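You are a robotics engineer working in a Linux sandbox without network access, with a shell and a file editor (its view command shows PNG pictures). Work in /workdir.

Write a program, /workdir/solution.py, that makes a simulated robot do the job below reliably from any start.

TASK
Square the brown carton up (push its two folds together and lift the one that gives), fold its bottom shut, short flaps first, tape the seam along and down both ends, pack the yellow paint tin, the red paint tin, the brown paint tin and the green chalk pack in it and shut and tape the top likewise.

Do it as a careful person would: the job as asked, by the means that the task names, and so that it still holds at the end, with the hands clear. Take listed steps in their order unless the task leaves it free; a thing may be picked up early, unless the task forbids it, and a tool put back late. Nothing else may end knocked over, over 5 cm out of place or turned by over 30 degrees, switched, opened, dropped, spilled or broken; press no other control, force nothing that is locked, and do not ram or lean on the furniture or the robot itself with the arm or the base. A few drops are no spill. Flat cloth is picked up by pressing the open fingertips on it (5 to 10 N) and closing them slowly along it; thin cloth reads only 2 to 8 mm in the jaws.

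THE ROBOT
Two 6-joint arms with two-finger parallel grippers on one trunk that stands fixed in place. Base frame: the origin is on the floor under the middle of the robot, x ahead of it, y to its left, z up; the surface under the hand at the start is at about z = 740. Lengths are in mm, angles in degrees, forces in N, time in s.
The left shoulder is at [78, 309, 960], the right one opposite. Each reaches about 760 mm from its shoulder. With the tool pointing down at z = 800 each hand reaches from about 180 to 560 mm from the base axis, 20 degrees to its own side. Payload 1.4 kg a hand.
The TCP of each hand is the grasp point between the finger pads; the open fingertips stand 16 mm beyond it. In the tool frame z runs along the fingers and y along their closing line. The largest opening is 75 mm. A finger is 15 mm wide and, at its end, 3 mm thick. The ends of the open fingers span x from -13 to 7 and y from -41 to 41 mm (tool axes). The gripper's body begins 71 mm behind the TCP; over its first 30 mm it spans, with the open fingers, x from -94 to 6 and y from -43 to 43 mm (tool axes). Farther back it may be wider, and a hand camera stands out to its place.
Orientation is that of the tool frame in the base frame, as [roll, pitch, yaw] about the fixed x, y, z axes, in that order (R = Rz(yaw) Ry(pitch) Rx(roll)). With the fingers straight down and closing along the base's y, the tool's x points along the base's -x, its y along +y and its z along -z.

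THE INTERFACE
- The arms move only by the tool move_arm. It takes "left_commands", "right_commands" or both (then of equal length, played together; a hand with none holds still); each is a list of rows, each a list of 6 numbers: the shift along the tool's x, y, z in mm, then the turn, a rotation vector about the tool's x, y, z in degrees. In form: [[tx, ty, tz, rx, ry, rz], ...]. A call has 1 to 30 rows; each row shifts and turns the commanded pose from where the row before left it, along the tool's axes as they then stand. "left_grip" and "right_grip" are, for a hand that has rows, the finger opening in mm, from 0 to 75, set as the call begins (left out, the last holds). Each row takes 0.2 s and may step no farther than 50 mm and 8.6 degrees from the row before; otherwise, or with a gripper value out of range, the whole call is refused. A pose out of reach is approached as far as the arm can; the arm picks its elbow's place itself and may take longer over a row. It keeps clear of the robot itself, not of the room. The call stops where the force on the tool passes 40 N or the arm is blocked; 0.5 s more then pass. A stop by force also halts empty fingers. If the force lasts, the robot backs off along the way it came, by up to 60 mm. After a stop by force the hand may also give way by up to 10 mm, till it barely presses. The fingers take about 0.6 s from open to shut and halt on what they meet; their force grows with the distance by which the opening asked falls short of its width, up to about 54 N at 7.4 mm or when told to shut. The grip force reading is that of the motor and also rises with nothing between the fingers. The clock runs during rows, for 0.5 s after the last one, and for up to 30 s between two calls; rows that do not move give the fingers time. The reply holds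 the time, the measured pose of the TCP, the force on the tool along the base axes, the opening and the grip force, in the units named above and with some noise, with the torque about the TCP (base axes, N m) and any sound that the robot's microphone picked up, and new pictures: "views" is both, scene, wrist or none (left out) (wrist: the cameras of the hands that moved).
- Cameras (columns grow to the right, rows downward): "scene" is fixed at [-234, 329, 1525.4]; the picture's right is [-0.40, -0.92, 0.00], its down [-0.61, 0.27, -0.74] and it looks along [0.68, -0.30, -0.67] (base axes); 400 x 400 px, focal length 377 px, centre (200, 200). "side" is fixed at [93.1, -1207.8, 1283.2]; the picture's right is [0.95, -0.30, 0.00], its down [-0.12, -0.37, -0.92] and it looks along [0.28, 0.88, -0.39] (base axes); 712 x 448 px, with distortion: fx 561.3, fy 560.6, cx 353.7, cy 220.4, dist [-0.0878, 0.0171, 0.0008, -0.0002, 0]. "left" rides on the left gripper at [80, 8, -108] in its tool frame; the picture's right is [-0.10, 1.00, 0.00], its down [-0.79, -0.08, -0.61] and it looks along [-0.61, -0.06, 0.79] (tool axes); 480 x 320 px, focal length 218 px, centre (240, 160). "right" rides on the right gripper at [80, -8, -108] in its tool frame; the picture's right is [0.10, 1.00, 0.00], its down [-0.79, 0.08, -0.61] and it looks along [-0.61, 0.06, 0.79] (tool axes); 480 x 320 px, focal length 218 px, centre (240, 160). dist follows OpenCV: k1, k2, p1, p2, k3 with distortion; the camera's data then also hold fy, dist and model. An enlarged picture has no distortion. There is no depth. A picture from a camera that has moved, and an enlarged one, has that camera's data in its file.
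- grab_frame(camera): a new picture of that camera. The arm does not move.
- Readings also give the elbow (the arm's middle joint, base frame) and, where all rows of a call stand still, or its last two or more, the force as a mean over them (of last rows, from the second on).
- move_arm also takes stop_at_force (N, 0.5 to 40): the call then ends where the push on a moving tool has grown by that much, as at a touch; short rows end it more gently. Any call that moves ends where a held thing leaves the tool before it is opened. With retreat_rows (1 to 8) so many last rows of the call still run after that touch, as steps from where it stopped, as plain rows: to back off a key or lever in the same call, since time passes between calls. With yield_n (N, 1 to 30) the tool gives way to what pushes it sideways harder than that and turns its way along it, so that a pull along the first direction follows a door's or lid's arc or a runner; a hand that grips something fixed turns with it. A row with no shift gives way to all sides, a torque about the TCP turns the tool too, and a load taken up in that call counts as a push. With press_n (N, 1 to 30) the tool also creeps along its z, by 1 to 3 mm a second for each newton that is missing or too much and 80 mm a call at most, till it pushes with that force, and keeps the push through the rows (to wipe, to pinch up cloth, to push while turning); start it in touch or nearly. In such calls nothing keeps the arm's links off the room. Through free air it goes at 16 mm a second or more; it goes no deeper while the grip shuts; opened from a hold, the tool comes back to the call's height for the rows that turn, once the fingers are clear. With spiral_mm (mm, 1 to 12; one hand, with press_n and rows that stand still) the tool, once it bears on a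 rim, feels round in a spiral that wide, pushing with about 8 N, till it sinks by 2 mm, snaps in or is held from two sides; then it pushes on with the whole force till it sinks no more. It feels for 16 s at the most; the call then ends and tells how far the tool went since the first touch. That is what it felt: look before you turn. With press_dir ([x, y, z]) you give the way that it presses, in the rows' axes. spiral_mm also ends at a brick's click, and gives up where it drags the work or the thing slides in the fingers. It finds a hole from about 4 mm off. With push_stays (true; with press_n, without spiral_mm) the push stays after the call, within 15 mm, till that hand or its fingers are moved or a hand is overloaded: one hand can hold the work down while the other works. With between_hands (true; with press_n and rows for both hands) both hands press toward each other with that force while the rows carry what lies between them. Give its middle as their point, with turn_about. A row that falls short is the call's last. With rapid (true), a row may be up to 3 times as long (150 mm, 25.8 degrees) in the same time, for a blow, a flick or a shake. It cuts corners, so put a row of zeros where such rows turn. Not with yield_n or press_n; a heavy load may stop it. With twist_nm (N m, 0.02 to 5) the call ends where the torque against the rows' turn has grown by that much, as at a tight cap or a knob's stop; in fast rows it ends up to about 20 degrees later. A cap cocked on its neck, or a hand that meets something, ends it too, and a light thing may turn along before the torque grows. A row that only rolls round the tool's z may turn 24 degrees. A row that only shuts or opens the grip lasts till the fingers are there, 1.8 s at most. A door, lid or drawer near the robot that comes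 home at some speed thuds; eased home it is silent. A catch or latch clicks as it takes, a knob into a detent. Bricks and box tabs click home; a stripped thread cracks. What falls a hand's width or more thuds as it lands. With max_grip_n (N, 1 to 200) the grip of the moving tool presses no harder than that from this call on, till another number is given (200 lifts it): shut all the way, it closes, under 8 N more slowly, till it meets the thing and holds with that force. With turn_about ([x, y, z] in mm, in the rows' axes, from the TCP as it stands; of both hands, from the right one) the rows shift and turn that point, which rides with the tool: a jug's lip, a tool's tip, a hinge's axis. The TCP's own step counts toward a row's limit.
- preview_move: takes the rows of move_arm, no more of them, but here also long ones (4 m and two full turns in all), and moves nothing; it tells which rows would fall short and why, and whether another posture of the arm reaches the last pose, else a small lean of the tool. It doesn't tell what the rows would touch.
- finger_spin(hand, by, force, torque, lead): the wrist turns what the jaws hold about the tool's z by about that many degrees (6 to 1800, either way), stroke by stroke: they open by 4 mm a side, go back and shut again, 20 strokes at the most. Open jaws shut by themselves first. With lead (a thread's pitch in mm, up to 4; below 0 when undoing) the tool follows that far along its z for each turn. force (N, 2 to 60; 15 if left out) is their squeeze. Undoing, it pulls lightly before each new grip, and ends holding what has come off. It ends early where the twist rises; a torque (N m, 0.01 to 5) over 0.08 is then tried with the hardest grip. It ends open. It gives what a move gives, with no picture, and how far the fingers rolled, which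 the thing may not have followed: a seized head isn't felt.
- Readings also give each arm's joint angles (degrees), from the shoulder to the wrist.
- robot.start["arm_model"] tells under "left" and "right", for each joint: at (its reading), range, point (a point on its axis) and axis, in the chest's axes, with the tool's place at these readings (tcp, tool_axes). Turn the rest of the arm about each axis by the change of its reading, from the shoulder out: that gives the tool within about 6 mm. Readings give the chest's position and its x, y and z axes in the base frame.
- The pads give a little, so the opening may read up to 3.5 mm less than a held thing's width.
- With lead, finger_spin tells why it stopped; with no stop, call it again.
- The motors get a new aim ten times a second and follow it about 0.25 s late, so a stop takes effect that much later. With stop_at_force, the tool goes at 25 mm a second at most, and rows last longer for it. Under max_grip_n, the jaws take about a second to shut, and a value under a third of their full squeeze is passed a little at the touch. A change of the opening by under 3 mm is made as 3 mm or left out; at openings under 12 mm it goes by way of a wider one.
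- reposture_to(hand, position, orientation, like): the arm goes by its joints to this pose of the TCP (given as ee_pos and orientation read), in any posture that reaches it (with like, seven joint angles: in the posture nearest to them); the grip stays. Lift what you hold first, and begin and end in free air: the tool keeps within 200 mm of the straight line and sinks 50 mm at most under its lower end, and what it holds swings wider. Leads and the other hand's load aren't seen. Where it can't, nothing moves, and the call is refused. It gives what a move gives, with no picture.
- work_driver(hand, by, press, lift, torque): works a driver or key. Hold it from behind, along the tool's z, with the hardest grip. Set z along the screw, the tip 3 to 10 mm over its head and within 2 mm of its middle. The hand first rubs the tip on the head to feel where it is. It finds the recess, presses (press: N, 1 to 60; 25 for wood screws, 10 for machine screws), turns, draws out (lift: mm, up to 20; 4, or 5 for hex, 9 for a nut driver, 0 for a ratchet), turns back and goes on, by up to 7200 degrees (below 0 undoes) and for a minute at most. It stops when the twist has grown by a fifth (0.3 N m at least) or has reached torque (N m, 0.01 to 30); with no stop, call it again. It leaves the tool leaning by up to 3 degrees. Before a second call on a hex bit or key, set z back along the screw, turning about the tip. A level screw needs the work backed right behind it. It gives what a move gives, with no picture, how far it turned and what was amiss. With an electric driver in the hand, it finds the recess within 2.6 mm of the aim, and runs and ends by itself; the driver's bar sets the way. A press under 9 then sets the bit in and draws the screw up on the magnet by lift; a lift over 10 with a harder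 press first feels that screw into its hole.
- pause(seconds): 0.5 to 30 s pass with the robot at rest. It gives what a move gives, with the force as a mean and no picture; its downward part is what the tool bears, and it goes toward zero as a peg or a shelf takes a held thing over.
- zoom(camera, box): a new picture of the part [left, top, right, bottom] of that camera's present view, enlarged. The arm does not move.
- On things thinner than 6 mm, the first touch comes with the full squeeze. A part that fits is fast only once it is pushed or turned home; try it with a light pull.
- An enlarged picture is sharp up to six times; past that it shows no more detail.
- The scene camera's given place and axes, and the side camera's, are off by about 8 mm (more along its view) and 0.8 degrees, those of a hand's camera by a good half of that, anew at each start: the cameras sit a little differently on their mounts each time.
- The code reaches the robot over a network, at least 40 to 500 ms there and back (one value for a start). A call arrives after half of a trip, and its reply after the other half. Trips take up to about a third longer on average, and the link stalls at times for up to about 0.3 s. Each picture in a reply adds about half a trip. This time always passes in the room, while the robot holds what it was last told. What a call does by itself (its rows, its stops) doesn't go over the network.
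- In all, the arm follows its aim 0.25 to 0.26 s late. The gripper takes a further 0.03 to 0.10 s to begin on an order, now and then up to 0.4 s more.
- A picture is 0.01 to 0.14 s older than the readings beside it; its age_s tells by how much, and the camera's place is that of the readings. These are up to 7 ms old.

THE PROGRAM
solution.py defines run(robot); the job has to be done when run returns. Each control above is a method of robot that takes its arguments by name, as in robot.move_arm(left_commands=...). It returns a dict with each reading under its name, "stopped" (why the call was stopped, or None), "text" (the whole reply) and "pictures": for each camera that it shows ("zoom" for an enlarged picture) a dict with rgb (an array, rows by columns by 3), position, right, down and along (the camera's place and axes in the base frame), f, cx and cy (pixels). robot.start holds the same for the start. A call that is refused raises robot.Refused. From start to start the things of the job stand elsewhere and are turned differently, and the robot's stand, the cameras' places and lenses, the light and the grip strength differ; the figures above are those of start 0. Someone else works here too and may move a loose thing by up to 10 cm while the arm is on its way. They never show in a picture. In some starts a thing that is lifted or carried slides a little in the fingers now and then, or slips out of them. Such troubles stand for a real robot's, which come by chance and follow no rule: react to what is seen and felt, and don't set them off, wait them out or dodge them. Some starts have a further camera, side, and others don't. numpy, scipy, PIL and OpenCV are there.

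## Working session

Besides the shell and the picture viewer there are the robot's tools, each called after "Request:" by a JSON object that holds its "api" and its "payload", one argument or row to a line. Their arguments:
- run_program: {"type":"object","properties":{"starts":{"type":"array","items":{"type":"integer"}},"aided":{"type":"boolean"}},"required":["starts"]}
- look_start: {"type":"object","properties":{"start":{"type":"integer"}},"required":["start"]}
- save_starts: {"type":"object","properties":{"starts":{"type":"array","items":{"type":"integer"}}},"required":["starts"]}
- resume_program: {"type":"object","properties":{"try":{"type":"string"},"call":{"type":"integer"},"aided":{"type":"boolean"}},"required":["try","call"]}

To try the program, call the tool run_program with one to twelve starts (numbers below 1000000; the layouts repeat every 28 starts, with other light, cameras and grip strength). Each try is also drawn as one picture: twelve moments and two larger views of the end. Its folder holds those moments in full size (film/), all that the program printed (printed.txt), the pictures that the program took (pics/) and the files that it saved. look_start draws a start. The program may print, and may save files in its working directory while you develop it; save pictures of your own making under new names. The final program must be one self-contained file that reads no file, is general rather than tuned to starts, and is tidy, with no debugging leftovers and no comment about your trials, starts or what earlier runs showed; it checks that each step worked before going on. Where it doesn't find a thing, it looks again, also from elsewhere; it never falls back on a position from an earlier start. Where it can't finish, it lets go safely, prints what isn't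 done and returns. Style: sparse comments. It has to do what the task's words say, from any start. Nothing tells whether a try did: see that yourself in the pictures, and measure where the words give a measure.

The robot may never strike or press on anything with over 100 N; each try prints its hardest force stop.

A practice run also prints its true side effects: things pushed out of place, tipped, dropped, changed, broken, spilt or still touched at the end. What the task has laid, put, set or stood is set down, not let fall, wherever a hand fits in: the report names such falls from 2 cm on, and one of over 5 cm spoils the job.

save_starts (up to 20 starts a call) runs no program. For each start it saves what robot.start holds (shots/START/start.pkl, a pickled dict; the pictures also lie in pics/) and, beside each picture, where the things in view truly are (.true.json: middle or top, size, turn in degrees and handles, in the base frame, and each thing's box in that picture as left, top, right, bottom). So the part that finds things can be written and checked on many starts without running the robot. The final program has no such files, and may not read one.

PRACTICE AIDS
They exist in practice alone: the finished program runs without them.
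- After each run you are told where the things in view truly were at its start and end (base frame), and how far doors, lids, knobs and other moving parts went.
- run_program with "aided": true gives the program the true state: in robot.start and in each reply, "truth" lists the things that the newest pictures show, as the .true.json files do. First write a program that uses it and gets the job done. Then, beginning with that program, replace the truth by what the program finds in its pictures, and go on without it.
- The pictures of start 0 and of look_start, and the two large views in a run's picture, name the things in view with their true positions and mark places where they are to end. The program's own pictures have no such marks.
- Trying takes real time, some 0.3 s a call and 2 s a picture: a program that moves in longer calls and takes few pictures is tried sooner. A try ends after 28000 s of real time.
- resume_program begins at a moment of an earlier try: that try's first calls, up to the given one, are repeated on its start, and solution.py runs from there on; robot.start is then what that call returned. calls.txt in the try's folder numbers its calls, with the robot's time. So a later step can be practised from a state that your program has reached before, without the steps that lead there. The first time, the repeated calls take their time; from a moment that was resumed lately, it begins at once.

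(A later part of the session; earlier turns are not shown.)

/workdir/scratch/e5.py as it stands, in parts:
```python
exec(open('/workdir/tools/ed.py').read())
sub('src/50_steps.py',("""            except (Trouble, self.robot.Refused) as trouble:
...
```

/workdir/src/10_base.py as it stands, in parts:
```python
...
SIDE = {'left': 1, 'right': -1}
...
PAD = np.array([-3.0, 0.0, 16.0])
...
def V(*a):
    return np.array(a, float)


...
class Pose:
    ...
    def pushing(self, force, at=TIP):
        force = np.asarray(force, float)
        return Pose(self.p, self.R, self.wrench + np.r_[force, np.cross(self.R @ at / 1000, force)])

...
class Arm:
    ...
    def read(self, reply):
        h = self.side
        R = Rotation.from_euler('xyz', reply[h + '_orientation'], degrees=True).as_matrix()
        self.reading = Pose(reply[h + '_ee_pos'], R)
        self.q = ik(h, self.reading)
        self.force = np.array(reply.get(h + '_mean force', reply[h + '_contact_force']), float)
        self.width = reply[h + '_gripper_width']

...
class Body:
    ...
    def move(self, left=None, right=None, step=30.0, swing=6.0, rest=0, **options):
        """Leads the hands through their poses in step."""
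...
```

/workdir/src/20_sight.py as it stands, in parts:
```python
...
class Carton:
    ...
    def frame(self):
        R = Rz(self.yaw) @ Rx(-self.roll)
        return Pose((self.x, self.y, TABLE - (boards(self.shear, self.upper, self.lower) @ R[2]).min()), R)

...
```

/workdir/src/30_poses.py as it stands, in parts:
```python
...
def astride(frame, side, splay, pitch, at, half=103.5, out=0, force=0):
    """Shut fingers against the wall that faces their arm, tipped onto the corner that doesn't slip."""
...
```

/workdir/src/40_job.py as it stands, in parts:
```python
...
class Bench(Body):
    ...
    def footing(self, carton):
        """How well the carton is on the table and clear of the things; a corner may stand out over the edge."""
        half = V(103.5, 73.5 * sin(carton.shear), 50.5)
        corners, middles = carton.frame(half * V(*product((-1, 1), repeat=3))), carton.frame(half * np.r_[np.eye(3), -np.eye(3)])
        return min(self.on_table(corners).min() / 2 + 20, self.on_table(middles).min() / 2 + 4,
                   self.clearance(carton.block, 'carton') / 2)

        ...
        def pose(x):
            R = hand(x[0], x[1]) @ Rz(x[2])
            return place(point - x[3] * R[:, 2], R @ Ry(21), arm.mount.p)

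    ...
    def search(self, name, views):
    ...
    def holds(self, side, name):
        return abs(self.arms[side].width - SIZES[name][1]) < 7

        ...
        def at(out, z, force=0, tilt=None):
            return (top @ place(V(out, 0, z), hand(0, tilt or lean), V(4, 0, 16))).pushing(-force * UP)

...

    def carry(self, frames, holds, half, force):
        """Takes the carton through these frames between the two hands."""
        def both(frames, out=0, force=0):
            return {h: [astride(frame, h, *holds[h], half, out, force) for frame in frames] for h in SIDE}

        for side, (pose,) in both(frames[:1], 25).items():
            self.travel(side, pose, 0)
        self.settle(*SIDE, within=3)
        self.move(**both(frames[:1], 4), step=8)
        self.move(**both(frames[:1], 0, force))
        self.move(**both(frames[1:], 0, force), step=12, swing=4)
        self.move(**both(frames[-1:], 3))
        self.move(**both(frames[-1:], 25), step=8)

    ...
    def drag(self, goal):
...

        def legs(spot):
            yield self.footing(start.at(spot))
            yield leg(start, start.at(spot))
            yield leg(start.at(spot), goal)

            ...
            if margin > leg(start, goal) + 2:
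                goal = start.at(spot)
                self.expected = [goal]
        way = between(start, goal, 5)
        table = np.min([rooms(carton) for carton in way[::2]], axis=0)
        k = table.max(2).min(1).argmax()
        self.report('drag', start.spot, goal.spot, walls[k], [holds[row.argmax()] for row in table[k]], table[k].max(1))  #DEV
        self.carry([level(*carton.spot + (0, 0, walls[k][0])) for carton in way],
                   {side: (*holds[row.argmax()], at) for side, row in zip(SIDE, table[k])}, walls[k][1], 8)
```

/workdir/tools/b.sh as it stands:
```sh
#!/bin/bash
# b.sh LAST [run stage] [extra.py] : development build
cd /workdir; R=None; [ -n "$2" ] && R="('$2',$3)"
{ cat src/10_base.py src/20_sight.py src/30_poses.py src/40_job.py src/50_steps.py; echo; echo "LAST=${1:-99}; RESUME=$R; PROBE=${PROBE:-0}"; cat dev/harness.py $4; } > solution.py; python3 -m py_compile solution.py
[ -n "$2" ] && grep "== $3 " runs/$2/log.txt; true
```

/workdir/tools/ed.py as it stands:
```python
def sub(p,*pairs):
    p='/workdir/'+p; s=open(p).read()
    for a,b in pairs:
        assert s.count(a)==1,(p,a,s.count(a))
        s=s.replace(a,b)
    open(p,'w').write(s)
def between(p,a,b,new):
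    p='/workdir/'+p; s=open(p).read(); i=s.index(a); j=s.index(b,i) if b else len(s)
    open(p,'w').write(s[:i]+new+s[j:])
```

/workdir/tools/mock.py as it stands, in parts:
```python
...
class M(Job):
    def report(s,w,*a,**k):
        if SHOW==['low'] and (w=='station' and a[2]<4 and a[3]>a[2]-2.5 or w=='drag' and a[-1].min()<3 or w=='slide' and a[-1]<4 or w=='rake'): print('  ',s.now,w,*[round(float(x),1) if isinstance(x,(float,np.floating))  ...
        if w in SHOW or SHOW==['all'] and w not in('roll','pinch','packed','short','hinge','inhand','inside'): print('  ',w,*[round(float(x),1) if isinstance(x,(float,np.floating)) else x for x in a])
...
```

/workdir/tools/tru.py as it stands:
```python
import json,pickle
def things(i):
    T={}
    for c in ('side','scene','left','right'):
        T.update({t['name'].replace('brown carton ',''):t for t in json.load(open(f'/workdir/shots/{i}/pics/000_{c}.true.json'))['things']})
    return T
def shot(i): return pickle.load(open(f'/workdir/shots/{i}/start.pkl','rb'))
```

```bash
cd /workdir; for s in 31 35 37 42 43 49 50 52 34 39; do echo "--- $s"; grep -E "TROUBLE|STOP|FAILED| tape |missed|AGAIN|LIMIT|NEAR|SHORT| grip |calibrate" runs/111_start$s/log.txt | cut -c1-190; done
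```

```text
--- 31
40 calibrate [ 490.9 -118.7  -96.2] 0.95 true [ 486.7 -117.4] -96.34 [-1.2  0.1  0.9 -0.9 -2.8 -0.2] [-0.2 -1.   0.4 -3.6 -0.2 -0.4]
210 calibrate [ 452.3 -119.7  -92.6] 0.88 true [ 447.5 -119.1] -92.86 [-1.3 -0.1  0.6 -0.3 -2.9 -0.2] [-0.2 -0.6 -0.2 -3.4 -0.1 -0.5]
238   LIMIT left [ -6.4  22.   51.   31.   84.   49.  -61. ]
239   LIMIT left [ -1.7  22.   50.   35.   80.   49.  -61. ]
387 == 5 tape the bottom t760 real 458 cpu 22
434 grip [ 1.4  2.2 -3.8  0. ] 0.90
435 STOP stopped in row 8 (right hand): the held thing left the tool; the commanded pose is now the measured one
435 missed gun 0.00
452 grip [ 1.   3.  -0.3  0. ] 1.03
461 grip [-0.5 -0.1 -0.1  4.3] 1.00
546 tape (1.00 1.00 1.00) [487 -60 -28.1 r0 s87 U90,90,90,90 L1,0,-0,0] ((0.69 0.72) (0.61 0.65) (0.27 0.30) (0.81 0.83))
704 missed red 0.00
987 == 13 tape the top t1956 real 1318 cpu 61
1082 TROUBLE Trouble('the carton does not get to where there is room') tape bring
1188 TROUBLE Trouble('the carton does not get to where there is room') tape bring
1299 TROUBLE Trouble('the carton does not get to where there is room') tape bring
1411 TROUBLE Trouble('the carton does not get to where there is room') tape bring
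1416 FAILED (, line 1888, in do , line 1752, in tape , line 1370, in bring) Trouble('the carton does not get to where there is room')
--- 35
38 calibrate [ 324.5 -241.9  -63.9] 0.98 true [ 328.4 -242.5] -63.18 [ 0.  -0.   0.6 -1.3  0.5 -3.1] [-0.4  0.2 -0.6  1.2 -0.7 -2.5]
232 calibrate [ 424.9 -160.8  -82.7] 0.94 true [ 428.9 -160.6] -82.52 [-0.2 -0.2  0.4 -1.   0.1 -3. ] [-0.6 -0.5  0.4  0.5 -0.9 -3.3]
392 == 5 tape the bottom t864 real 488 cpu 21
439 grip [ 1.9  3.3 -5.5  0. ] 0.69
448 grip [-0.7 -0.1 -0.1  6.1] 0.99
533 tape (1.00 1.00 1.00) [419 -30 -22.7 r0 s87 U90,90,90,90 L2,2,2,-1] ((0.72 0.75) (0.63 0.68) (0.35 0.40) (0.24 0.29) (0.28 0.28))
896 == 13 tape the top t2008 real 1265 cpu 41
965 grip [ 3.2  2.2 -3.   0. ] 0.72
974 grip [ 0.1  0.8 -0.   4.5] 0.84
1059 tape (1.00 1.00 1.00) [458 90 -18.6 r0 s92 U90,90,90,90 L90,90,90,90] ((0.65 0.76) (0.62 0.70) (0.13 0.26) (0.46 0.53) (0.18 0.21))
1059 == 14 put the tape gun back t2369 real 1755 cpu 54
--- 37
40 calibrate [ 356.9 -209.7  -92.7] 0.97 true [ 366.2 -209.1] -93.43 [-0.5  0.1  0.7  3.5 -1.1 -0.8] [ 0.7 -0.6  0.4 -0.7  0.6 -3.8]
241 calibrate [ 441.4 -125.6  -90.4] 0.92 true [ 451.4 -125. ] -91.15 [-0.6  0.8 -0.3  3.6 -1.  -1.8] [ 0.3 -1.2  1.4 -1.4  0.7 -4. ]
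409 == 5 tape the bottom t813 real 480 cpu 18
454 grip [-0.5  2.6 -2.6  0. ] 0.90
463 grip [-0.  -0.3 -0.1  0.3] 0.96
549 tape (1.00 1.00 1.00) [459 -61 -24.4 r0 s87 U90,90,90,90 L2,2,2,-0] ((0.70 0.75) (0.65 0.67) (0.39 0.44) (0.26 0.28))
926 == 13 tape the top t1876 real 1220 cpu 37
1029 TROUBLE Trouble('the carton does not get to where there is room') tape bring
1140 TROUBLE Trouble('the carton does not get to where there is room') tape bring
1250 TROUBLE Trouble('the carton does not get to where there is room') tape bring
1358 TROUBLE Trouble('the carton does not get to where there is room') tape bring
1363 FAILED (, line 1888, in do , line 1752, in tape , line 1370, in bring) Trouble('the carton does not get to where there is room')
--- 42
40 calibrate [ 467.2 -136.9  -68.2] 0.99 true [ 471.1 -140. ] -68.30 [ 0.2 -0.8  0.1  0.3  1.5 -1.2] [-0.2 -0.8  0.9  0.1 -0.3  2.6]
92 STOP stopped in row 5 (left hand): the held thing left the tool; the commanded pose is now the measured one
92 TROUBLE Trouble('the arm was stopped (stopped in row 5 (left hand): the held thing left the tool; the commanded pose is now the measured one)') make_room clear_table park put travel move 
243 calibrate [ 440.2 -128.4  -90.5] 0.90 true [ 442.7 -131. ] -90.57 [ 0.3 -0.6  0.2  0.1  1.4 -1.5] [-0.1 -0.5  0.4  0.4 -0.4  2.1]
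407 == 5 tape the bottom t748 real 424 cpu 18
452 grip [ 1.2  2.7 -4.6  0. ] 0.97
461 grip [-2.3  0.3 -0.1  2.1] 1.00
550 tape (1.00 1.00 1.00) [462 -61 -25.5 r0 s87 U90,90,90,90 L3,1,2,-1] ((0.60 0.74) (0.65 0.69) (0.26 0.35) (0.83 0.86))
939 == 13 tape the top t1737 real 1078 cpu 38
1020 grip [ 2.7  2.6 -5.8  0. ] 1.04
1029 grip [ 0.   0.4 -0.   0.7] 1.01
1089   LIMIT left [-5.8 12.  69.  31.  67.  40.  18. ]
1110 tape (1.00 1.00 1.00) [504 5 -29.8 r0 s94 U90,90,90,90 L90,90,90,90] ((0.64 0.76) (0.61 0.71) (0.34 0.40) (0.40 0.45) (0.26 0.27))
1110 == 14 put the tape gun back t2051 real 1430 cpu 46
--- 43
40 calibrate [ 492.3 -167.  -106.1] 0.98 true [ 502.6 -165.8] -106.26 [ 0.2  0.6 -0.4  0.3 -0.5 -2.7] [-0.1 -0.9  0.3  3.   0.2  1.1]
231 calibrate [ 450.8 -123.2  -90.2] 0.94 true [ 461. -120.] -90.00 [-0.1  0.8  0.2 -0.5 -0.7 -3.2] [-0.6 -1.   0.6  2.8  0.2  1.1]
406 == 5 tape the bottom t795 real 473 cpu 20
451 grip [ 3.5  2.3 -2.4  0. ] 1.00
460 grip [ 0.2  0.2 -0.1  0.6] 0.89
548 tape (1.00 1.00 1.00) [458 -60 -26.1 r0 s87 U90,90,90,90 L2,1,-1,3] ((0.64 0.74) (0.62 0.66) (0.32 0.39) (0.72 0.74))
924 == 13 tape the top t1868 real 1203 cpu 42
967 grip [ 1.5  2.2 -1.3  0. ] 1.04
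976 grip [ 0.1  0.3 -0.   0.5] 0.88
1061 tape (1.00 1.00 1.00) [501 1 -28.3 r0 s93 U90,90,90,90 L90,90,90,90] ((0.65 0.75) (0.62 0.71) (0.33 0.39) (0.33 0.38) (0.19 0.20))
1061 == 14 put the tape gun back t2134 real 1577 cpu 47
--- 49
39 calibrate [ 499.3 -188.   -53.6] 0.99 true [ 511.8 -189.4] -53.93 [-0.2 -1.   0.8  3.1 -0.4 -3.4] [ 0.4 -0.9  1.4  1.1  0.2 -1.7]
235 calibrate [ 442.8 -129.7  -90.3] 0.94 true [ 456.7 -130. ] -90.57 [-0.2 -0.2  0.2  3.1 -0.3 -3.2] [ 0.  -1.5  1.6  1.1  0.2 -1.6]
433 == 5 tape the bottom t860 real 484 cpu 20
476 grip [ 2.   3.8  3.8 -0. ] 0.82
485 grip [ 0.2 -0.1 -0.   0.5] 0.97
569 tape (1.00 1.00 1.00) [459 -60 -26.2 r0 s88 U90,90,90,90 L2,1,2,-0] ((0.67 0.77) (0.63 0.68) (0.31 0.35) (0.71 0.72))
965 == 13 tape the top t1995 real 1256 cpu 43
1028 grip [ 0.2  3.6 -0.6  0. ] 0.84
1037 grip [ 0.  -0.1 -0.1  0.2] 1.03
1123 tape (1.00 1.00 1.00) [504 -29 -28.5 r0 s95 U90,90,90,90 L90,90,90,90] ((0.63 0.79) (0.62 0.72) (0.37 0.43) (0.32 0.36) (0.21 0.21))
1123 == 14 put the tape gun back t2308 real 1677 cpu 49
1136 STOP stopped in row 7 (right hand): the held thing left the tool; the commanded pose is now the measured one
1136 missed gun 0.00
--- 50
39 calibrate [ 416.1 -155.4  -88.3] 0.96 true [ 432.6 -156. ] -88.85 [-0.4  0.1  0.3  4.3  0.5 -0.9] [ 0.1 -1.   0.7  3.   0.2 -1.1]
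225 calibrate [ 447.  -125.8  -90.8] 0.94 true [ 466.4 -126. ] -91.15 [-0.4 -0.1  0.4  4.3  0.4 -0.8] [-0.  -1.1  0.8  3.   0.3 -0.8]
392 == 5 tape the bottom t732 real 415 cpu 19
437 grip [ 1.5  2.9 -2.2  0. ] 0.81
446 grip [ 0.1  0.2 -0.   0.2] 1.01
530 tape (1.00 1.00 1.00) [460 -59 -27.1 r0 s87 U90,90,90,90 L0,-0,1,-1] ((0.71 0.75) (0.65 0.68) (0.35 0.46) (0.27 0.34) (0.25 0.26))
886 == 13 tape the top t1719 real 1063 cpu 45
943 grip [-0.2  3.   2.6 -0. ] 0.80
951 grip [ 0.   0.4 -0.   0.1] 1.01
1034 tape (1.00 1.00 1.00) [473 -31 -33.8 r0 s93 U90,90,90,90 L90,90,90,90] ((0.67 0.75) (0.67 0.71) (0.23 0.37) (0.31 0.35) (0.17 0.18))
1034 == 14 put the tape gun back t2007 real 1394 cpu 54
--- 52
40 calibrate [ 435.3 -234.1  -63. ] 1.00 true [ 442.4 -233.5] -63.18 [ 0.3 -0.1 -0.3 -0.5  0.5 -0.1] [-0.8 -0.9 -0.   3.3 -2.3 -2.2]
238 calibrate [ 440.5 -131.   -89.1] 0.98 true [ 447.6 -131. ] -88.85 [ 0.1  0.  -0.2 -0.7  0.4  0. ] [-0.9 -0.9 -0.   3.3 -2.3 -2. ]
404 == 5 tape the bottom t745 real 446 cpu 18
453 grip [ 4.5  3.  -6.7  0. ] 0.83
462 grip [ 0.1  0.1 -0.   0.1] 0.86
544 tape (1.00 1.00 1.00) [458 -61 -26.0 r0 s88 U90,90,90,90 L0,-0,1,1] ((0.70 0.74) (0.63 0.65) (0.31 0.40) (0.36 0.38) (0.48 0.50))
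898 == 13 tape the top t1704 real 1095 cpu 35
948 grip [ 3.7  2.6 -4.1  0. ] 0.83
957 grip [ 0.1  0.2 -0.   0.2] 0.89
1041 tape (1.00 1.00 1.00) [493 -27 -26.5 r0 s93 U90,90,90,90 L90,90,90,90] ((0.67 0.76) (0.62 0.66) (0.24 0.41) (0.43 0.46) (0.21 0.21))
1041 == 14 put the tape gun back t1969 real 1415 cpu 44
--- 34
39 calibrate [ 415.  -129.4  -90.1] 0.99 true [ 420. -130.] -90.00 [ 0.2  0.2  0.1 -1.6  0.4 -2.8] [-0.6 -0.6  0.5  1.3 -1.   1.3]
168 calibrate [ 414.6 -129.9  -89.9] 0.95 true [ 420. -130.] -90.00 [ 0.  -0.2  0.8 -2.1  0.3 -2.6] [-0.9 -0.3  0.6  1.1 -0.9  0.7]
331 == 5 tape the bottom t632 real 367 cpu 16
378 grip [ 0.5  2.5 -1.7  0. ] 1.00
387 grip [0.  0.1 0.  0. ] 0.96
471 tape (1.00 0.88 1.00) [459 -61 -27.6 r0 s87 U90,90,90,90 L4,3,1,-2] ((0.66 0.74) (0.61 0.65) (0.31 0.34) (0.26 0.36) (0.29 0.30))
827 == 13 tape the top t1580 real 959 cpu 35
874 grip [ 3.4  2.7 -5.1  0. ] 1.00
883 grip [-0.   0.1 -0.  -0.1] 0.99
967 tape (1.00 1.00 1.00) [502 28 -28.0 r0 s92 U90,90,90,90 L90,90,90,90] ((0.59 0.73) (0.61 0.68) (0.18 0.27) (0.35 0.38) (0.19 0.21))
967 == 14 put the tape gun back t1835 real 1219 cpu 43
--- 39
38 calibrate [ 359.5 -225.8  -94.6] 0.98 true [ 354.3 -230.3] -95.14 [-0.7  0.8  0.2 -1.5 -1.2 -0.8] [ 0.1 -0.3 -0.1 -3.7 -0.6  4.4]
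230 calibrate [ 445.5 -127.1  -89.9] 0.92 true [ 438.7 -131. ] -90.57 [-0.9  0.2  0.5 -1.6 -1.1 -1.3] [-0.1 -0.2  0.2 -4.3 -0.4  3.7]
390 == 5 tape the bottom t712 real 414 cpu 18
433 grip [ 1.8  2.9 -6.4  0. ] 0.92
442 grip [-0.  -0.5 -0.1  0.7] 1.00
531 tape (1.00 1.00 1.00) [460 -60 -25.6 r0 s87 U90,90,90,90 L3,1,3,1] ((0.66 0.75) (0.60 0.64) (0.27 0.38) (0.24 0.28))
906 == 13 tape the top t1665 real 1048 cpu 36
951 grip [-0.   2.6 -4.1  0. ] 0.92
959 grip [ 0.  -0.  -0.1 -0. ] 0.97
1046 tape (1.00 1.00 1.00) [475 -30 -34.4 r0 s92 U90,90,90,90 L90,90,90,90] ((0.72 0.76) (0.60 0.66) (0.27 0.34) (0.31 0.39) (0.24 0.24))
1046 == 14 put the tape gun back t1918 real 1339 cpu 43
```

```bash
cd /workdir; for s in 31 37; do echo "--- $s"; awk '/== 13/{f=1} f' runs/111_start$s/log.txt | head -26 | cut -c1-200; grep " survey" runs/111_start$s/log.txt | cut -c1-400; done
```

```text
--- 31
987 == 13 tape the top t1956 real 1318 cpu 61
987 station taping_room [505 -60 -28] 9.97 -507.05
987 drag [ 503.8 -145.4  -87.2] [490. -30. -56.] (0 103.50) ((55 195) (45 135)) [16.5 13. ]
1003 look [497 -28 -59.8 r0 s92 U42,80,43,82 L90,90,90,90] 0.94 | true [496.4 -27.8 792.5] y-59.7 t90 s87 kt=40 ft=40 lt=88 rt=88
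1003 station taping_room [505 -60 -28] 9.97 -202.58
1003 drag [496.7 -27.8 -59.8] [490. -30. -56.] (0 103.50) ((55 240) (45 135)) [17.5 14.4]
1019 look [495 -27 -60.2 r0 s92 U42,81,43,82 L90,90,90,90] 0.94 | true [494.4 -27.3 792.5] y-60.7 t90 s87 kt=40 ft=40 lt=88 rt=88
1019 station taping_room [505 -60 -28] 9.97 -201.71
1019 drag [495.1 -27.  -60.2] [490. -30. -56.] (0 103.50) ((55 240) (45 135)) [17.5 14.4]
1034 look [494 -28 -60.2 r0 s92 U42,81,43,82 L90,90,90,90] 0.94 | true [493.4 -28.4 792.5] y-59.7 t90 s87 kt=40 ft=40 lt=88 rt=88
1034 station taping_room [505 -60 -28] 9.97 -200.32
1034 drag [494.  -27.8 -60.2] [490. -30. -56.] (0 103.50) ((55 240) (45 135)) [17.4 14.3]
1049 look [494 -28 -60.0 r0 s92 U42,81,43,82 L90,90,90,90] 0.94 | true [493.4 -28.9 792.5] y-59.7 t90 s87 kt=40 ft=40 lt=88 rt=88
1049 station taping_room [505 -60 -28] 9.97 -199.26
1049 drag [494.2 -28.4 -60. ] [490. -30. -56.] (0 103.50) ((55 240) (45 135)) [17.4 14.3]
1065 look [494 -28 -60.0 r0 s92 U42,82,43,82 L90,90,90,90] 0.94 | true [493.4 -28.4 792.5] y-59.7 t90 s87 kt=40 ft=40 lt=88 rt=88
1065 station taping_room [505 -60 -28] 9.97 -198.33
1065 drag [493.7 -27.9 -60. ] [490. -30. -56.] (0 103.50) ((55 240) (45 135)) [17.4 14.3]
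1082 look [494 -29 -59.6 r0 s92 U42,82,43,82 L90,90,90,90] 0.94 | true [492.9 -29.4 792.5] y-59.7 t90 s87 kt=40 ft=40 lt=88 rt=88
1082 TROUBLE Trouble('the carton does not get to where there is room') tape bring
1092 look [494 -29 -59.6 r0 s92 U42,83,42,82 L90,90,90,90] 0.93 | true [492.9 -29.4 792.5] y-59.7 t90 s87 kt=40 ft=40 lt=88 rt=88
1092 station taping_room [505 -60 -28] 9.97 -196.11
1092 drag [493.9 -28.9 -59.6] [490. -30. -56.] (0 103.50) ((55 240) (45 135)) [17.1 14. ]
1108 look [495 -28 -59.3 r0 s92 U42,83,43,83 L90,90,90,90] 0.95 | true [493.9 -27.8 792.5] y-59.7 t90 s87 kt=40 ft=40 lt=88 rt=88
1108 station taping_room [505 -60 -28] 9.97 -194.90
1108 drag [494.7 -27.7 -59.3] [490. -30. -56.] (0 103.50) ((55 240) (45 135)) [17.5 14.4]
40 survey leaflet[865. -52. -76.] gun[ 704.3 -476.2   -3.3  741.6] yellow[520.3 208.7  -0.  739.2] red[507.6 114.5  -0.  737.8] brown[596.3 174.5   0.  738.2] green[584.3 328.1 -18.4 741.3] yellow [-0.2  2.8] red [-0.1  1.7] brown [-0.2  2.5] green [-0.9  2.1] table [ 375. -800.] [800. 505.]
--- 37
926 == 13 tape the top t1876 real 1220 cpu 37
926 station taping_room [475  90 -22] 6.17 -505.25
926 drag [ 491.1 -147.5  -89.6] [451.1 -30.  -48. ] (0 103.50) ((55 195) (45 120)) [16.4  9.1]
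943 look [454 -28 -51.9 r0 s91 U41,74,43,78 L90,90,90,90] 0.95 | true [451.3 -26.4 792.5] y-51.3 t90 s87 kt=40 ft=40 lt=88 rt=88
943 station taping_room [475  90 -22] 6.17 -74.23
943 drag [453.7 -27.9 -51.9] [475.  90. -22.] (-90 73.50) ((35 135) (55 195)) [ 9.7 20. ]
961 look [473 90 -17.9 r0 s93 U40,78,42,76 L90,90,90,90] 0.94 | true [469.3  90.3 792.5] y-17.3 t90 s87 kt=40 ft=40 lt=88 rt=88
961 station taping_room [475  90 -22] 6.17 -5.29
961 drag [472.6  89.6 -17.9] [475.  90. -22.] (-90 73.50) ((55 150) (55 225)) [24.1 20.7]
980 look [473 89 -17.7 r0 s93 U40,81,42,76 L90,90,90,90] 0.92 | true [469.4  89.3 792.5] y-17.3 t90 s87 kt=40 ft=40 lt=88 rt=88
980 station taping_room [475  90 -22] 6.17 -6.24
980 drag [473.1  88.9 -17.7] [475.  90. -22.] (-90 73.50) ((55 150) (55 225)) [24.1 20.7]
996 look [473 89 -17.7 r0 s93 U40,84,42,76 L90,90,90,90] 0.94 | true [469.9  88.8 792.5] y-17.3 t90 s87 kt=40 ft=40 lt=88 rt=88
996 station taping_room [475  90 -22] 6.17 -6.33
996 drag [472.8  88.8 -17.7] [475.  90. -22.] (-90 73.50) ((55 150) (55 225)) [24.1 20.7]
1013 look [474 88 -17.4 r0 s93 U40,85,42,76 L90,90,90,90] 0.93 | true [470.9  88.3 792.5] y-16.3 t90 s87 kt=40 ft=40 lt=88 rt=88
1013 station taping_room [475  90 -22] 6.17 -9.23
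1013 drag [474.1  88.2 -17.4] [475.  90. -22.] (-90 73.50) ((55 150) (55 225)) [24.  20.7]
1029 look [474 89 -17.0 r0 s93 U40,85,42,76 L90,90,90,90] 0.92 | true [470.4  88.3 792.5] y-16.3 t90 s87 kt=40 ft=40 lt=88 rt=88
1029 TROUBLE Trouble('the carton does not get to where there is room') tape bring
1039 look [473 89 -16.9 r0 s93 U40,85,42,76 L90,90,90,90] 0.94 | true [470.4  88.3 792.5] y-16.3 t90 s87 kt=40 ft=40 lt=88 rt=88
1039 station taping_room [475  90 -22] 6.17 -12.63
1039 drag [473.5  88.7 -16.9] [475.  90. -22.] (-90 73.50) ((55 150) (55 225)) [24.  20.7]
1055 look [474 89 -16.9 r0 s93 U40,85,42,76 L90,90,90,90] 0.94 | true [471.4  88.8 792.5] y-16.3 t90 s87 kt=40 ft=40 lt=88 rt=88
1055 station taping_room [475  90 -22] 6.17 -13.81
1055 drag [474.1  88.8 -16.9] [475.  90. -22.] (-90 73.50) ((55 150) (55 225)) [24.  20.7]
40 survey leaflet[ 731. -265.  -90.] gun[ 464.4 -505.5   34.2  742.3] yellow[621.2  84.1   0.  734.7] red[480.6 171.6  -0.  738.3] brown[461.8  69.8   0.  738.5] green[306.4  45.9   7.8 740.1] gun [-2.6  3.8] yellow [1.2 0.3] red [1.7 0.5] brown [1.7 0.9] green [1.9 1.1] table [ 215. -800.] [800. 455.]
```

```bash
cd /workdir; cat > scratch/t17.py <<'E'
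import re,glob,numpy as np
np.set_printoptions(precision=1,suppress=True)
rows=[]
for f in sorted(glob.glob('/workdir/runs/1(0[89]|11)_*/log.txt'.replace('1(0[89]|11)','1[01][189]'))):
    L=open(f).read().split('\n'); st=0
    for i,l in enumerate(L):
        if ' == ' in l: st=int(l.split()[2])
        if ' drag ' in l:
            a,b=[np.array(x.split(),float) for x in re.findall(r'\[([^\]]*)\]',l)[:2]]; w=re.search(r'\] \((-?\d+) ',l).group(1)
            n=next((m for m in L[i+1:i+4] if ' look ' in m),None)
            if n and 'TROUBLE' not in L[i+1]:
                c=np.array(re.search(r'\[([^\]]*)\]',n).group(1).split()[:3],float)
                rows.append((st,int(w),*(b-a),*(c-b)))
R=np.array(rows)
for st in sorted(set(R[:,0])):
    for w in (0,-90):
        for short in (0,1):
            S=R[(R[:,0]==st)&(R[:,1]==w)&((np.abs(R[:,2:5]/(30,30,10)).max(1)<1)==short)]
            if len(S): print(int(st),w,'short' if short else 'long ',len(S),'move',S[:,2:5].mean(0),'err',S[:,5:].mean(0),'sd',S[:,5:].std(0))
E
python3 scratch/t17.py
```

```text
3 0 long  1 move [  0.7 -82.1   1.3] err [ 5.  -3.   4.9] sd [0. 0. 0.]
3 0 short 1 move [-5.3  3.2 -4.9] err [-1.  -1.   1.2] sd [0. 0. 0.]
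4 0 long  22 move [  78.9 -151.8    5.1] err [-0.9 -2.5  2.8] sd [2.  1.5 1. ]
5 0 long  22 move [-41.9  99.4  33.1] err [-2.2 -4.9  3.2] sd [1.9 1.9 1.6]
5 -90 long  30 move [  6.2 -16.8   8.7] err [ 1.5 -0.   2. ] sd [2.3 1.8 2.5]
6 0 long  22 move [ 21.7  37.3 -40.1] err [-3.8 -0.1  1.2] sd [2.6 2.5 2.1]
6 0 short 10 move [ 7.8 -1.3  0.7] err [-0.5 -0.4 -0.6] sd [3.3 2.2 1.9]
6 -90 long  22 move [-36.9  33.7 -22.3] err [4.1 0.5 0.9] sd [2.1 2.  1.9]
7 0 long  21 move [-22.8  12.4  47.4] err [ 2.6  0.2 -0.6] sd [1.6 2.2 1.5]
7 -90 long  5 move [ 9.2 72.1 12.2] err [ 0.4  2.8 -0.6] sd [2.3 1.  1.5]
11 0 long  22 move [  0.7  10.4 -47.9] err [ 0.2 -0.3  0.1] sd [2.2 1.9 1.7]
11 -90 long  6 move [ -7.4 -97.7 -15.1] err [0.9 2.2 0.6] sd [2.2 2.2 3.2]
12 0 long  66 move [ 28.5 -90.8  14.2] err [ -4.6  42.6 -11.4] sd [ 31.6 103.3  11.4]
13 0 long  32 move [-35.9  62.   34. ] err [ 16.9  -0.7 -12.2] sd [20.4 11.4 11.6]
13 0 short 23 move [-5.1 -1.6  3.6] err [ 5.   1.6 -3.6] sd [0.7 0.6 0.4]
13 -90 long  29 move [31.4 68.1  0.8] err [-14.4 -49.   14.3] sd [16.8 67.2 21.5]
13 -90 short 34 move [ 0.9  1.6 -3.1] err [-1.  -2.6  4.2] sd [2.  5.8 4.2]
```

```bash
cd /workdir; cat > scratch/e6.py <<'E'
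exec(open('/workdir/tools/ed.py').read())
sub('src/40_job.py',("""    def carry(self, frames, holds, half, force):
        \"\"\"Takes the carton through these frames between the two hands.\"\"\"
        def both(frames, out=0, force=0):
            return {h: [astride(frame, h, *holds[h], half, out, force) for frame in frames] for h in SIDE}
""","""    def carry(self, frames, holds, half, force, trims=0):
        \"\"\"Takes the carton through these frames between the two hands, and trims off what friction holds it back.\"\"\"
        def both(frames, out=0, force=0):
            return {h: [astride(frame, h, *holds[h], half, out, force) for frame in frames] for h in SIDE}

        def lags(frame):
            return V(*[(arm.aim(PAD) - arm.pose(PAD)) @ frame.R[:, 1] for arm in self.arms.values()])
"""),
("""        self.move(**both(frames[1:], 0, force), step=12, swing=4)
""","""        first, pulls, last = lags(frames[0]), np.zeros(2), both(frames[-1:], 0, force)
        self.move(**both(frames[1:], 0, force), step=12, swing=4)
        for _ in range(trims):
            self.report('lags', first, lags(frames[-1]), pulls)  #DEV
            pulls = np.clip(pulls + 0.2 * (lags(frames[-1]) - first), -4, 4)
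            self.move(*[last[h][0].pushing(pull * frames[-1].R[:, 1], PAD) for h, pull in zip(SIDE, pulls)])
"""),
("walls[k][1], 8)","walls[k][1], 8, 3)"),
("""        def legs(spot):
            yield self.footing(start.at(spot))
""","""        def legs(spot):
            yield 10 * np.linalg.norm((spot - start.spot) / (25, 25, 8))
            yield self.footing(start.at(spot))
"""))
E
python3 scratch/e6.py; grep -E "== 13|== 12" runs/111_start31/log.txt runs/111_start37/log.txt; tools/b.sh 14 111_start37 13
```

```text
runs/111_start31/log.txt:923 == 12 fold the top's long flaps t1809 real 1174 cpu 57
runs/111_start31/log.txt:987 == 13 tape the top t1956 real 1318 cpu 61
runs/111_start37/log.txt:859 == 12 fold the top's long flaps t1724 real 1090 cpu 32
runs/111_start37/log.txt:926 == 13 tape the top t1876 real 1220 cpu 37
926 == 13 tape the top t1876 real 1220 cpu 37
```

View /workdir/runs/111_start35/film.png

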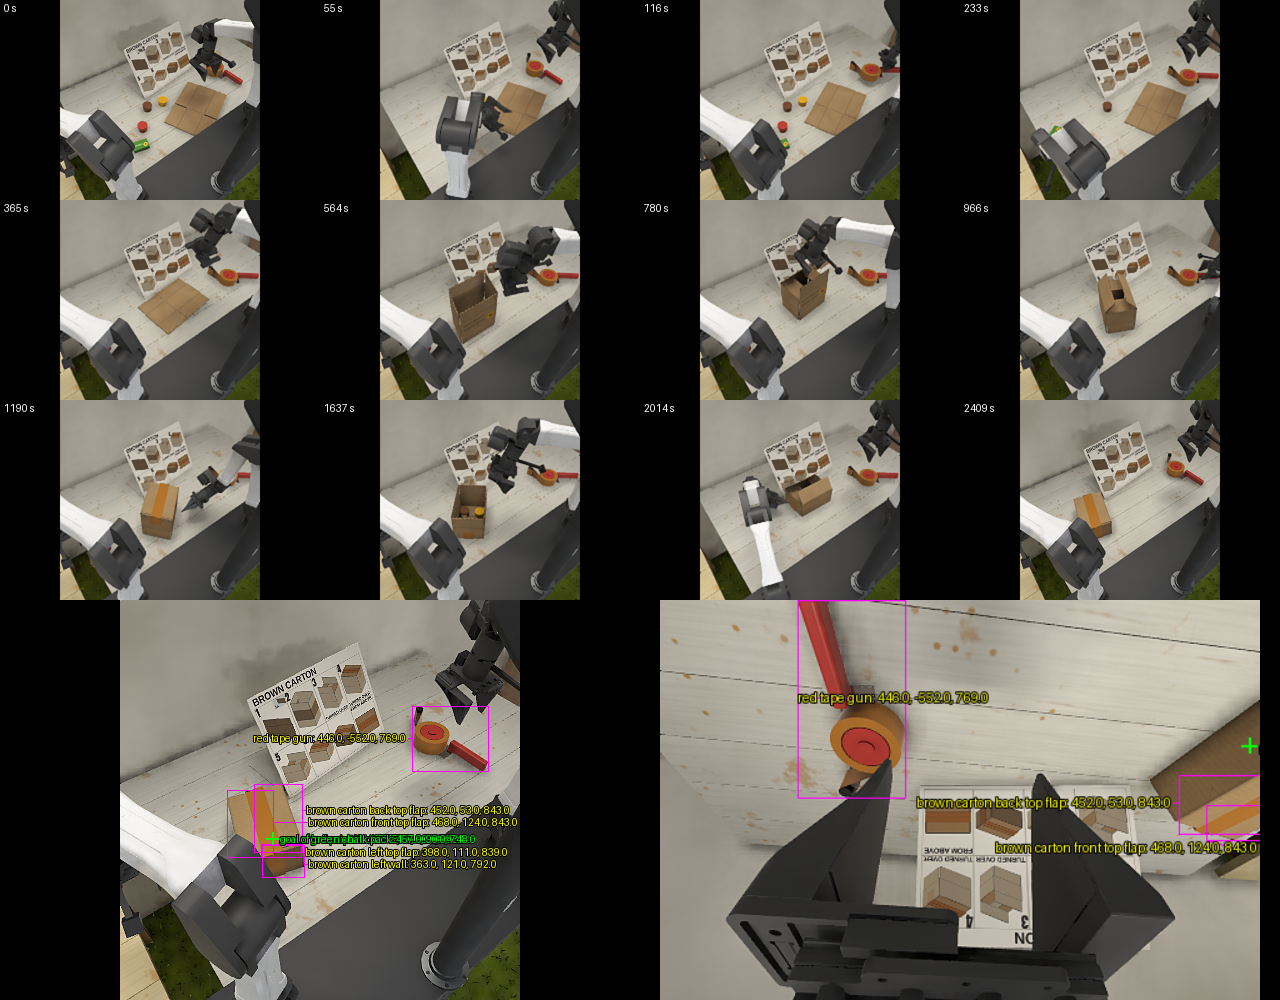

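```bash
cd /workdir; python3 tools/mock.py low 15 9 3 | cut -c1-200; tools/b.sh 99
```

```text
start 9
  calls 601 cpu 28
start 3
   3 station short_flaps_room [450   0 -96] 0.1 0.1
   3 station short_flaps_room [450   0 -96] 0.1 0.1
   7 station packing_room [475 100 -30] 1.9 1.9
   LIMIT 7 left [-3. 23. 61. 34. 85. 82. 83.]
  calls 638 cpu 48
```

Request:
{"api": "run_program", "payload": {
  "starts": [59,65,40,41,44,45,46,47,51,53,54,55],
  "aided": true
}}

```text
start 59: the program ran to its end; ended at 2644 s after 1229 calls; force stops 0; side effects: none; picture: runs/112_start59/film.png
truly, at the start (base frame, mm): brown carton middle [495.0, -48.0, 742.0], turned -97.0 degrees; yellow paint tin middle [517.0, 207.0, 759.0], turned -108.0 degrees; brown carton inside top [451.0, -43.0, 813.0], turned -97.0 degrees; red paint tin middle [504.0, 114.0, 759.0], turned 166.0 degrees; brown paint tin middle [593.0, 173.0, 759.0], turned -179.0 degrees; green chalk pack middle [582.0, 327.0, 753.0], turned -18.0 degrees; brown carton back bottom flap middle [393.0, -177.0, 751.0], turned to 0.0 degrees (shut 90.0, open 0.0); brown carton front bottom flap middle [409.0, -38.0, 742.0], turned to 0.0 degrees (shut 90.0, open 0.0); brown carton left bottom flap middle [416.0, -9.0, 748.0], turned to 0.0 degrees (shut 90.0, open 0.0); brown carton right bottom flap middle [394.0, -208.0, 744.0], turned to -0.0 degrees (shut 90.0, open 0.0); brown carton back wall middle [479.0, -187.0, 751.0], turned to 178.0 degrees (shut 90.0, open 0.0); brown carton left wall middle [498.0, -18.0, 748.0], turned to 2.0 degrees (shut 90.0, open 0.0); brown carton right wall middle [475.0, -217.0, 744.0], turned to 2.0 degrees (shut 90.0, open 0.0); brown carton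 back top flap middle [565.0, -197.0, 751.0], turned to 0.0 degrees (shut 90.0, open 0.0); brown carton left top flap middle [580.0, -28.0, 748.0], turned to 0.0 degrees (shut 90.0, open 0.0); brown carton front top flap middle [581.0, -58.0, 742.0], turned to 0.0 degrees (shut 90.0, open 0.0)
truly, at the end (base frame, mm): brown carton middle [533.0, 7.0, 792.0], turned -31.0 degrees; yellow paint tin middle [512.0, -112.0, 766.0], turned -109.0 degrees; brown carton inside top [495.0, -55.0, 748.0], turned -31.0 degrees; red paint tin middle [488.0, -3.0, 766.0], turned 109.0 degrees; brown paint tin middle [549.0, -41.0, 766.0], turned 61.0 degrees; green chalk pack middle [450.0, -64.0, 760.0], turned 59.0 degrees; brown carton back wall middle [464.0, -120.0, 792.0], turned to 92.8 degrees (shut 90.0, open 0.0); brown carton back top flap middle [482.0, -89.0, 843.0], turned to 90.1 degrees (shut 90.0, open 0.0); brown carton right top flap middle [554.0, -92.0, 839.0], turned to 89.9 degrees (shut 90.0, open 0.0)
truly, parts that move: brown carton back bottom flap turns from 90 (shut) to 0 (open) degrees: 0 at the start, -18.4 to 90.3 on the way, 90 at the end; brown carton front bottom flap turns from 90 (shut) to 0 (open) degrees: 0 at the start, -0.9 to 90.3 on the way, 90 at the end; brown carton left bottom flap turns from 90 (shut) to 0 (open) degrees: 0 at the start, 0 to 135.8 on the way, 89.7 at the end; brown carton right bottom flap turns from 90 (shut) to 0 (open) degrees: -0 at the start, -0 to 134.2 on the way, 89.7 at the end; brown carton back wall turns from 90 (shut) to 0 (open) degrees: 178 at the start, 45 to 178 on the way, 92.8 at the end; brown carton left wall turns from 90 (shut) to 0 (open) degrees: 2 at the start, 2 to 135 on the way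, 87.2 at the end; brown carton right wall turns from 90 (shut) to 0 (open) degrees: 2 at the start, 2 to 135 on the way, 87.2 at the end; brown carton back top flap turns from 90 (shut) to 0 (open) degrees: 0 at the start, -1.1 to 90.3 on the way, 90.1 at the end
done 1229

start 65: the program ran to its end; ended at 2142 s after 1107 calls; force stops 0; side effects: none; picture: runs/112_start65/film.png
truly, at the start (base frame, mm): brown carton middle [370.0, -139.0, 742.0], turned -93.0 degrees; yellow paint tin middle [633.0, 81.0, 759.0], turned 119.0 degrees; brown carton inside top [326.0, -137.0, 813.0], turned -93.0 degrees; red paint tin middle [493.0, 170.0, 759.0], turned 118.0 degrees; brown paint tin middle [473.0, 68.0, 759.0], turned -53.0 degrees; green chalk pack middle [317.0, 46.0, 753.0], turned 7.0 degrees; brown carton left bottom flap middle [290.0, -104.0, 748.0], turned to 0.0 degrees (shut 90.0, open 0.0); brown carton front bottom flap middle [284.0, -134.0, 742.0], turned to 0.0 degrees (shut 90.0, open 0.0); brown carton left wall middle [372.0, -109.0, 748.0], turned to 2.0 degrees (shut 90.0, open 0.0); brown carton back bottom flap middle [276.0, -274.0, 751.0], turned to 0.0 degrees (shut 90.0, open 0.0); brown carton back wall middle [362.0, -279.0, 751.0], turned to 178.0 degrees (shut 90.0, open 0.0); brown carton left top flap middle [454.0, -114.0, 748.0], turned to 0.0 degrees (shut 90.0, open 0.0); brown carton front top flap middle [456.0, -144.0, 742.0], turned to 0.0 degrees (shut 90.0, open 0.0); brown carton right wall middle [361.0, -309.0, 744.0], turned to 2.0 degrees (shut 90.0, open 0.0); brown carton back top flap middle [448.0, -284.0, 751.0], turned to 0.0 degrees (shut 90.0, open 0.0)
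truly, at the end (base frame, mm): brown carton middle [510.0, 157.0, 792.0], turned -21.0 degrees; yellow paint tin middle [506.0, 38.0, 766.0], turned 160.0 degrees; brown carton inside top [484.0, 90.0, 748.0], turned -21.0 degrees; red paint tin middle [466.0, 138.0, 766.0], turned 61.0 degrees; brown paint tin middle [538.0, 112.0, 766.0], turned -167.0 degrees; green chalk pack middle [442.0, 72.0, 760.0], turned 69.0 degrees; red tape gun middle [450.0, -533.0, 769.0], turned 32.0 degrees; brown carton left top flap middle [426.0, 114.0, 839.0], turned to 89.7 degrees (shut 90.0, open 0.0); brown carton left wall middle [392.0, 125.0, 792.0], turned to 87.2 degrees (shut 90.0, open 0.0); brown carton front top flap middle [497.0, 123.0, 843.0], turned to 90.0 degrees (shut 90.0, open 0.0); brown carton left bottom flap middle [426.0, 114.0, 745.0], turned to 89.7 degrees (shut 90.0, open 0.0); brown carton back top flap middle [477.0, 54.0, 843.0], turned to 89.9 degrees (shut 90.0, open 0.0); brown carton front bottom flap middle [497.0, 123.0, 742.0], turned to 90.0 degrees (shut 90.0, open 0.0)
truly, parts that move: brown carton left bottom flap turns from 90 (shut) to 0 (open) degrees: 0 at the start, 0 to 152.3 on the way, 89.7 at the end; brown carton front bottom flap turns from 90 (shut) to 0 (open) degrees: 0 at the start, -1.9 to 90.4 on the way, 90 at the end; brown carton left wall turns from 90 (shut) to 0 (open) degrees: 2 at the start, 2 to 135 on the way, 87.2 at the end; brown carton back bottom flap turns from 90 (shut) to 0 (open) degrees: 0 at the start, -18.8 to 90.3 on the way, 90 at the end; brown carton back wall turns from 90 (shut) to 0 (open) degrees: 178 at the start, 45 to 178 on the way, 92.8 at the end; brown carton left top flap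 turns from 90 (shut) to 0 (open) degrees: 0 at the start, 0 to 137.7 on the way, 89.7 at the end; brown carton front top flap turns from 90 (shut) to 0 (open) degrees: 0 at the start, -1.1 to 90 on the way, 90 at the end; brown carton right wall turns from 90 (shut) to 0 (open) degrees: 2 at the start, 2 to 135 on the way, 87.2 at the end
done 1107

start 40: the program ran to its end; ended at 2139 s after 1102 calls; force stops 0; side effects: none; picture: runs/112_start40/film.png
truly, at the start (base frame, mm): brown carton middle [392.0, -131.0, 742.0], turned -75.0 degrees; yellow paint tin middle [470.0, 42.0, 759.0], turned -58.0 degrees; brown carton inside top [348.0, -143.0, 813.0], turned -75.0 degrees; red paint tin middle [591.0, 39.0, 759.0], turned -122.0 degrees; brown paint tin middle [303.0, 66.0, 759.0], turned -123.0 degrees; green chalk pack middle [304.0, 265.0, 753.0], turned -140.0 degrees; brown carton left bottom flap middle [304.0, -123.0, 748.0], turned to 0.0 degrees (shut 90.0, open 0.0); brown carton left wall middle [384.0, -102.0, 748.0], turned to 2.0 degrees (shut 90.0, open 0.0); brown carton front bottom flap middle [308.0, -153.0, 742.0], turned to 0.0 degrees (shut 90.0, open 0.0); brown carton back wall middle [427.0, -267.0, 751.0], turned to 178.0 degrees (shut 90.0, open 0.0); brown carton back bottom flap middle [343.0, -288.0, 751.0], turned to 0.0 degrees (shut 90.0, open 0.0); brown carton left top flap middle [464.0, -81.0, 748.0], turned to 0.0 degrees (shut 90.0, open 0.0); brown carton front top flap middle [475.0, -110.0, 742.0], turned to 0.0 degrees (shut 90.0, open 0.0); brown carton right bottom flap middle [355.0, -317.0, 744.0], turned to -0.0 degrees (shut 90.0, open 0.0); brown carton right wall middle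 [435.0, -296.0, 744.0], turned to 2.0 degrees (shut 90.0, open 0.0); brown carton back top flap middle [510.0, -245.0, 751.0], turned to 0.0 degrees (shut 90.0, open 0.0)
truly, at the end (base frame, mm): brown carton middle [546.0, 1.0, 792.0], turned -28.0 degrees; yellow paint tin middle [534.0, -118.0, 766.0], turned 6.0 degrees; brown carton inside top [513.0, -63.0, 748.0], turned -28.0 degrees; red paint tin middle [498.0, -14.0, 766.0], turned 91.0 degrees; brown paint tin middle [570.0, -49.0, 766.0], turned -160.0 degrees; green chalk pack middle [470.0, -74.0, 760.0], turned -118.0 degrees; red tape gun middle [459.0, -537.0, 769.0], turned -8.0 degrees; brown carton back wall middle [485.0, -129.0, 792.0], turned to 92.8 degrees (shut 90.0, open 0.0); brown carton back top flap middle [502.0, -98.0, 843.0], turned to 90.0 degrees (shut 90.0, open 0.0); brown carton left top flap middle [458.0, -32.0, 839.0], turned to 89.9 degrees (shut 90.0, open 0.0)
truly, parts that move: brown carton left bottom flap turns from 90 (shut) to 0 (open) degrees: 0 at the start, 0 to 138.3 on the way, 89.7 at the end; brown carton left wall turns from 90 (shut) to 0 (open) degrees: 2 at the start, 2 to 135 on the way, 87.2 at the end; brown carton front bottom flap turns from 90 (shut) to 0 (open) degrees: 0 at the start, -0.6 to 90.4 on the way, 90 at the end; brown carton back wall turns from 90 (shut) to 0 (open) degrees: 178 at the start, 45 to 178 on the way, 92.8 at the end; brown carton back bottom flap turns from 90 (shut) to 0 (open) degrees: 0 at the start, -20.8 to 90.3 on the way, 90 at the end; brown carton left top flap turns from 90 (shut) to 0 (open) degrees: 0 at the start, 0 to 137.7 on the way, 89.9 at the end; brown carton front top flap turns from 90 (shut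) to 0 (open) degrees: 0 at the start, -0.2 to 90.2 on the way, 90.2 at the end; brown carton right bottom flap turns from 90 (shut) to 0 (open) degrees: -0 at the start, -0 to 133.6 on the way, 89.7 at the end
done 1102

start 41: the program ran to its end; ended at 1898 s after 1054 calls; force stops 0; side effects: none; picture: runs/112_start41/film.png
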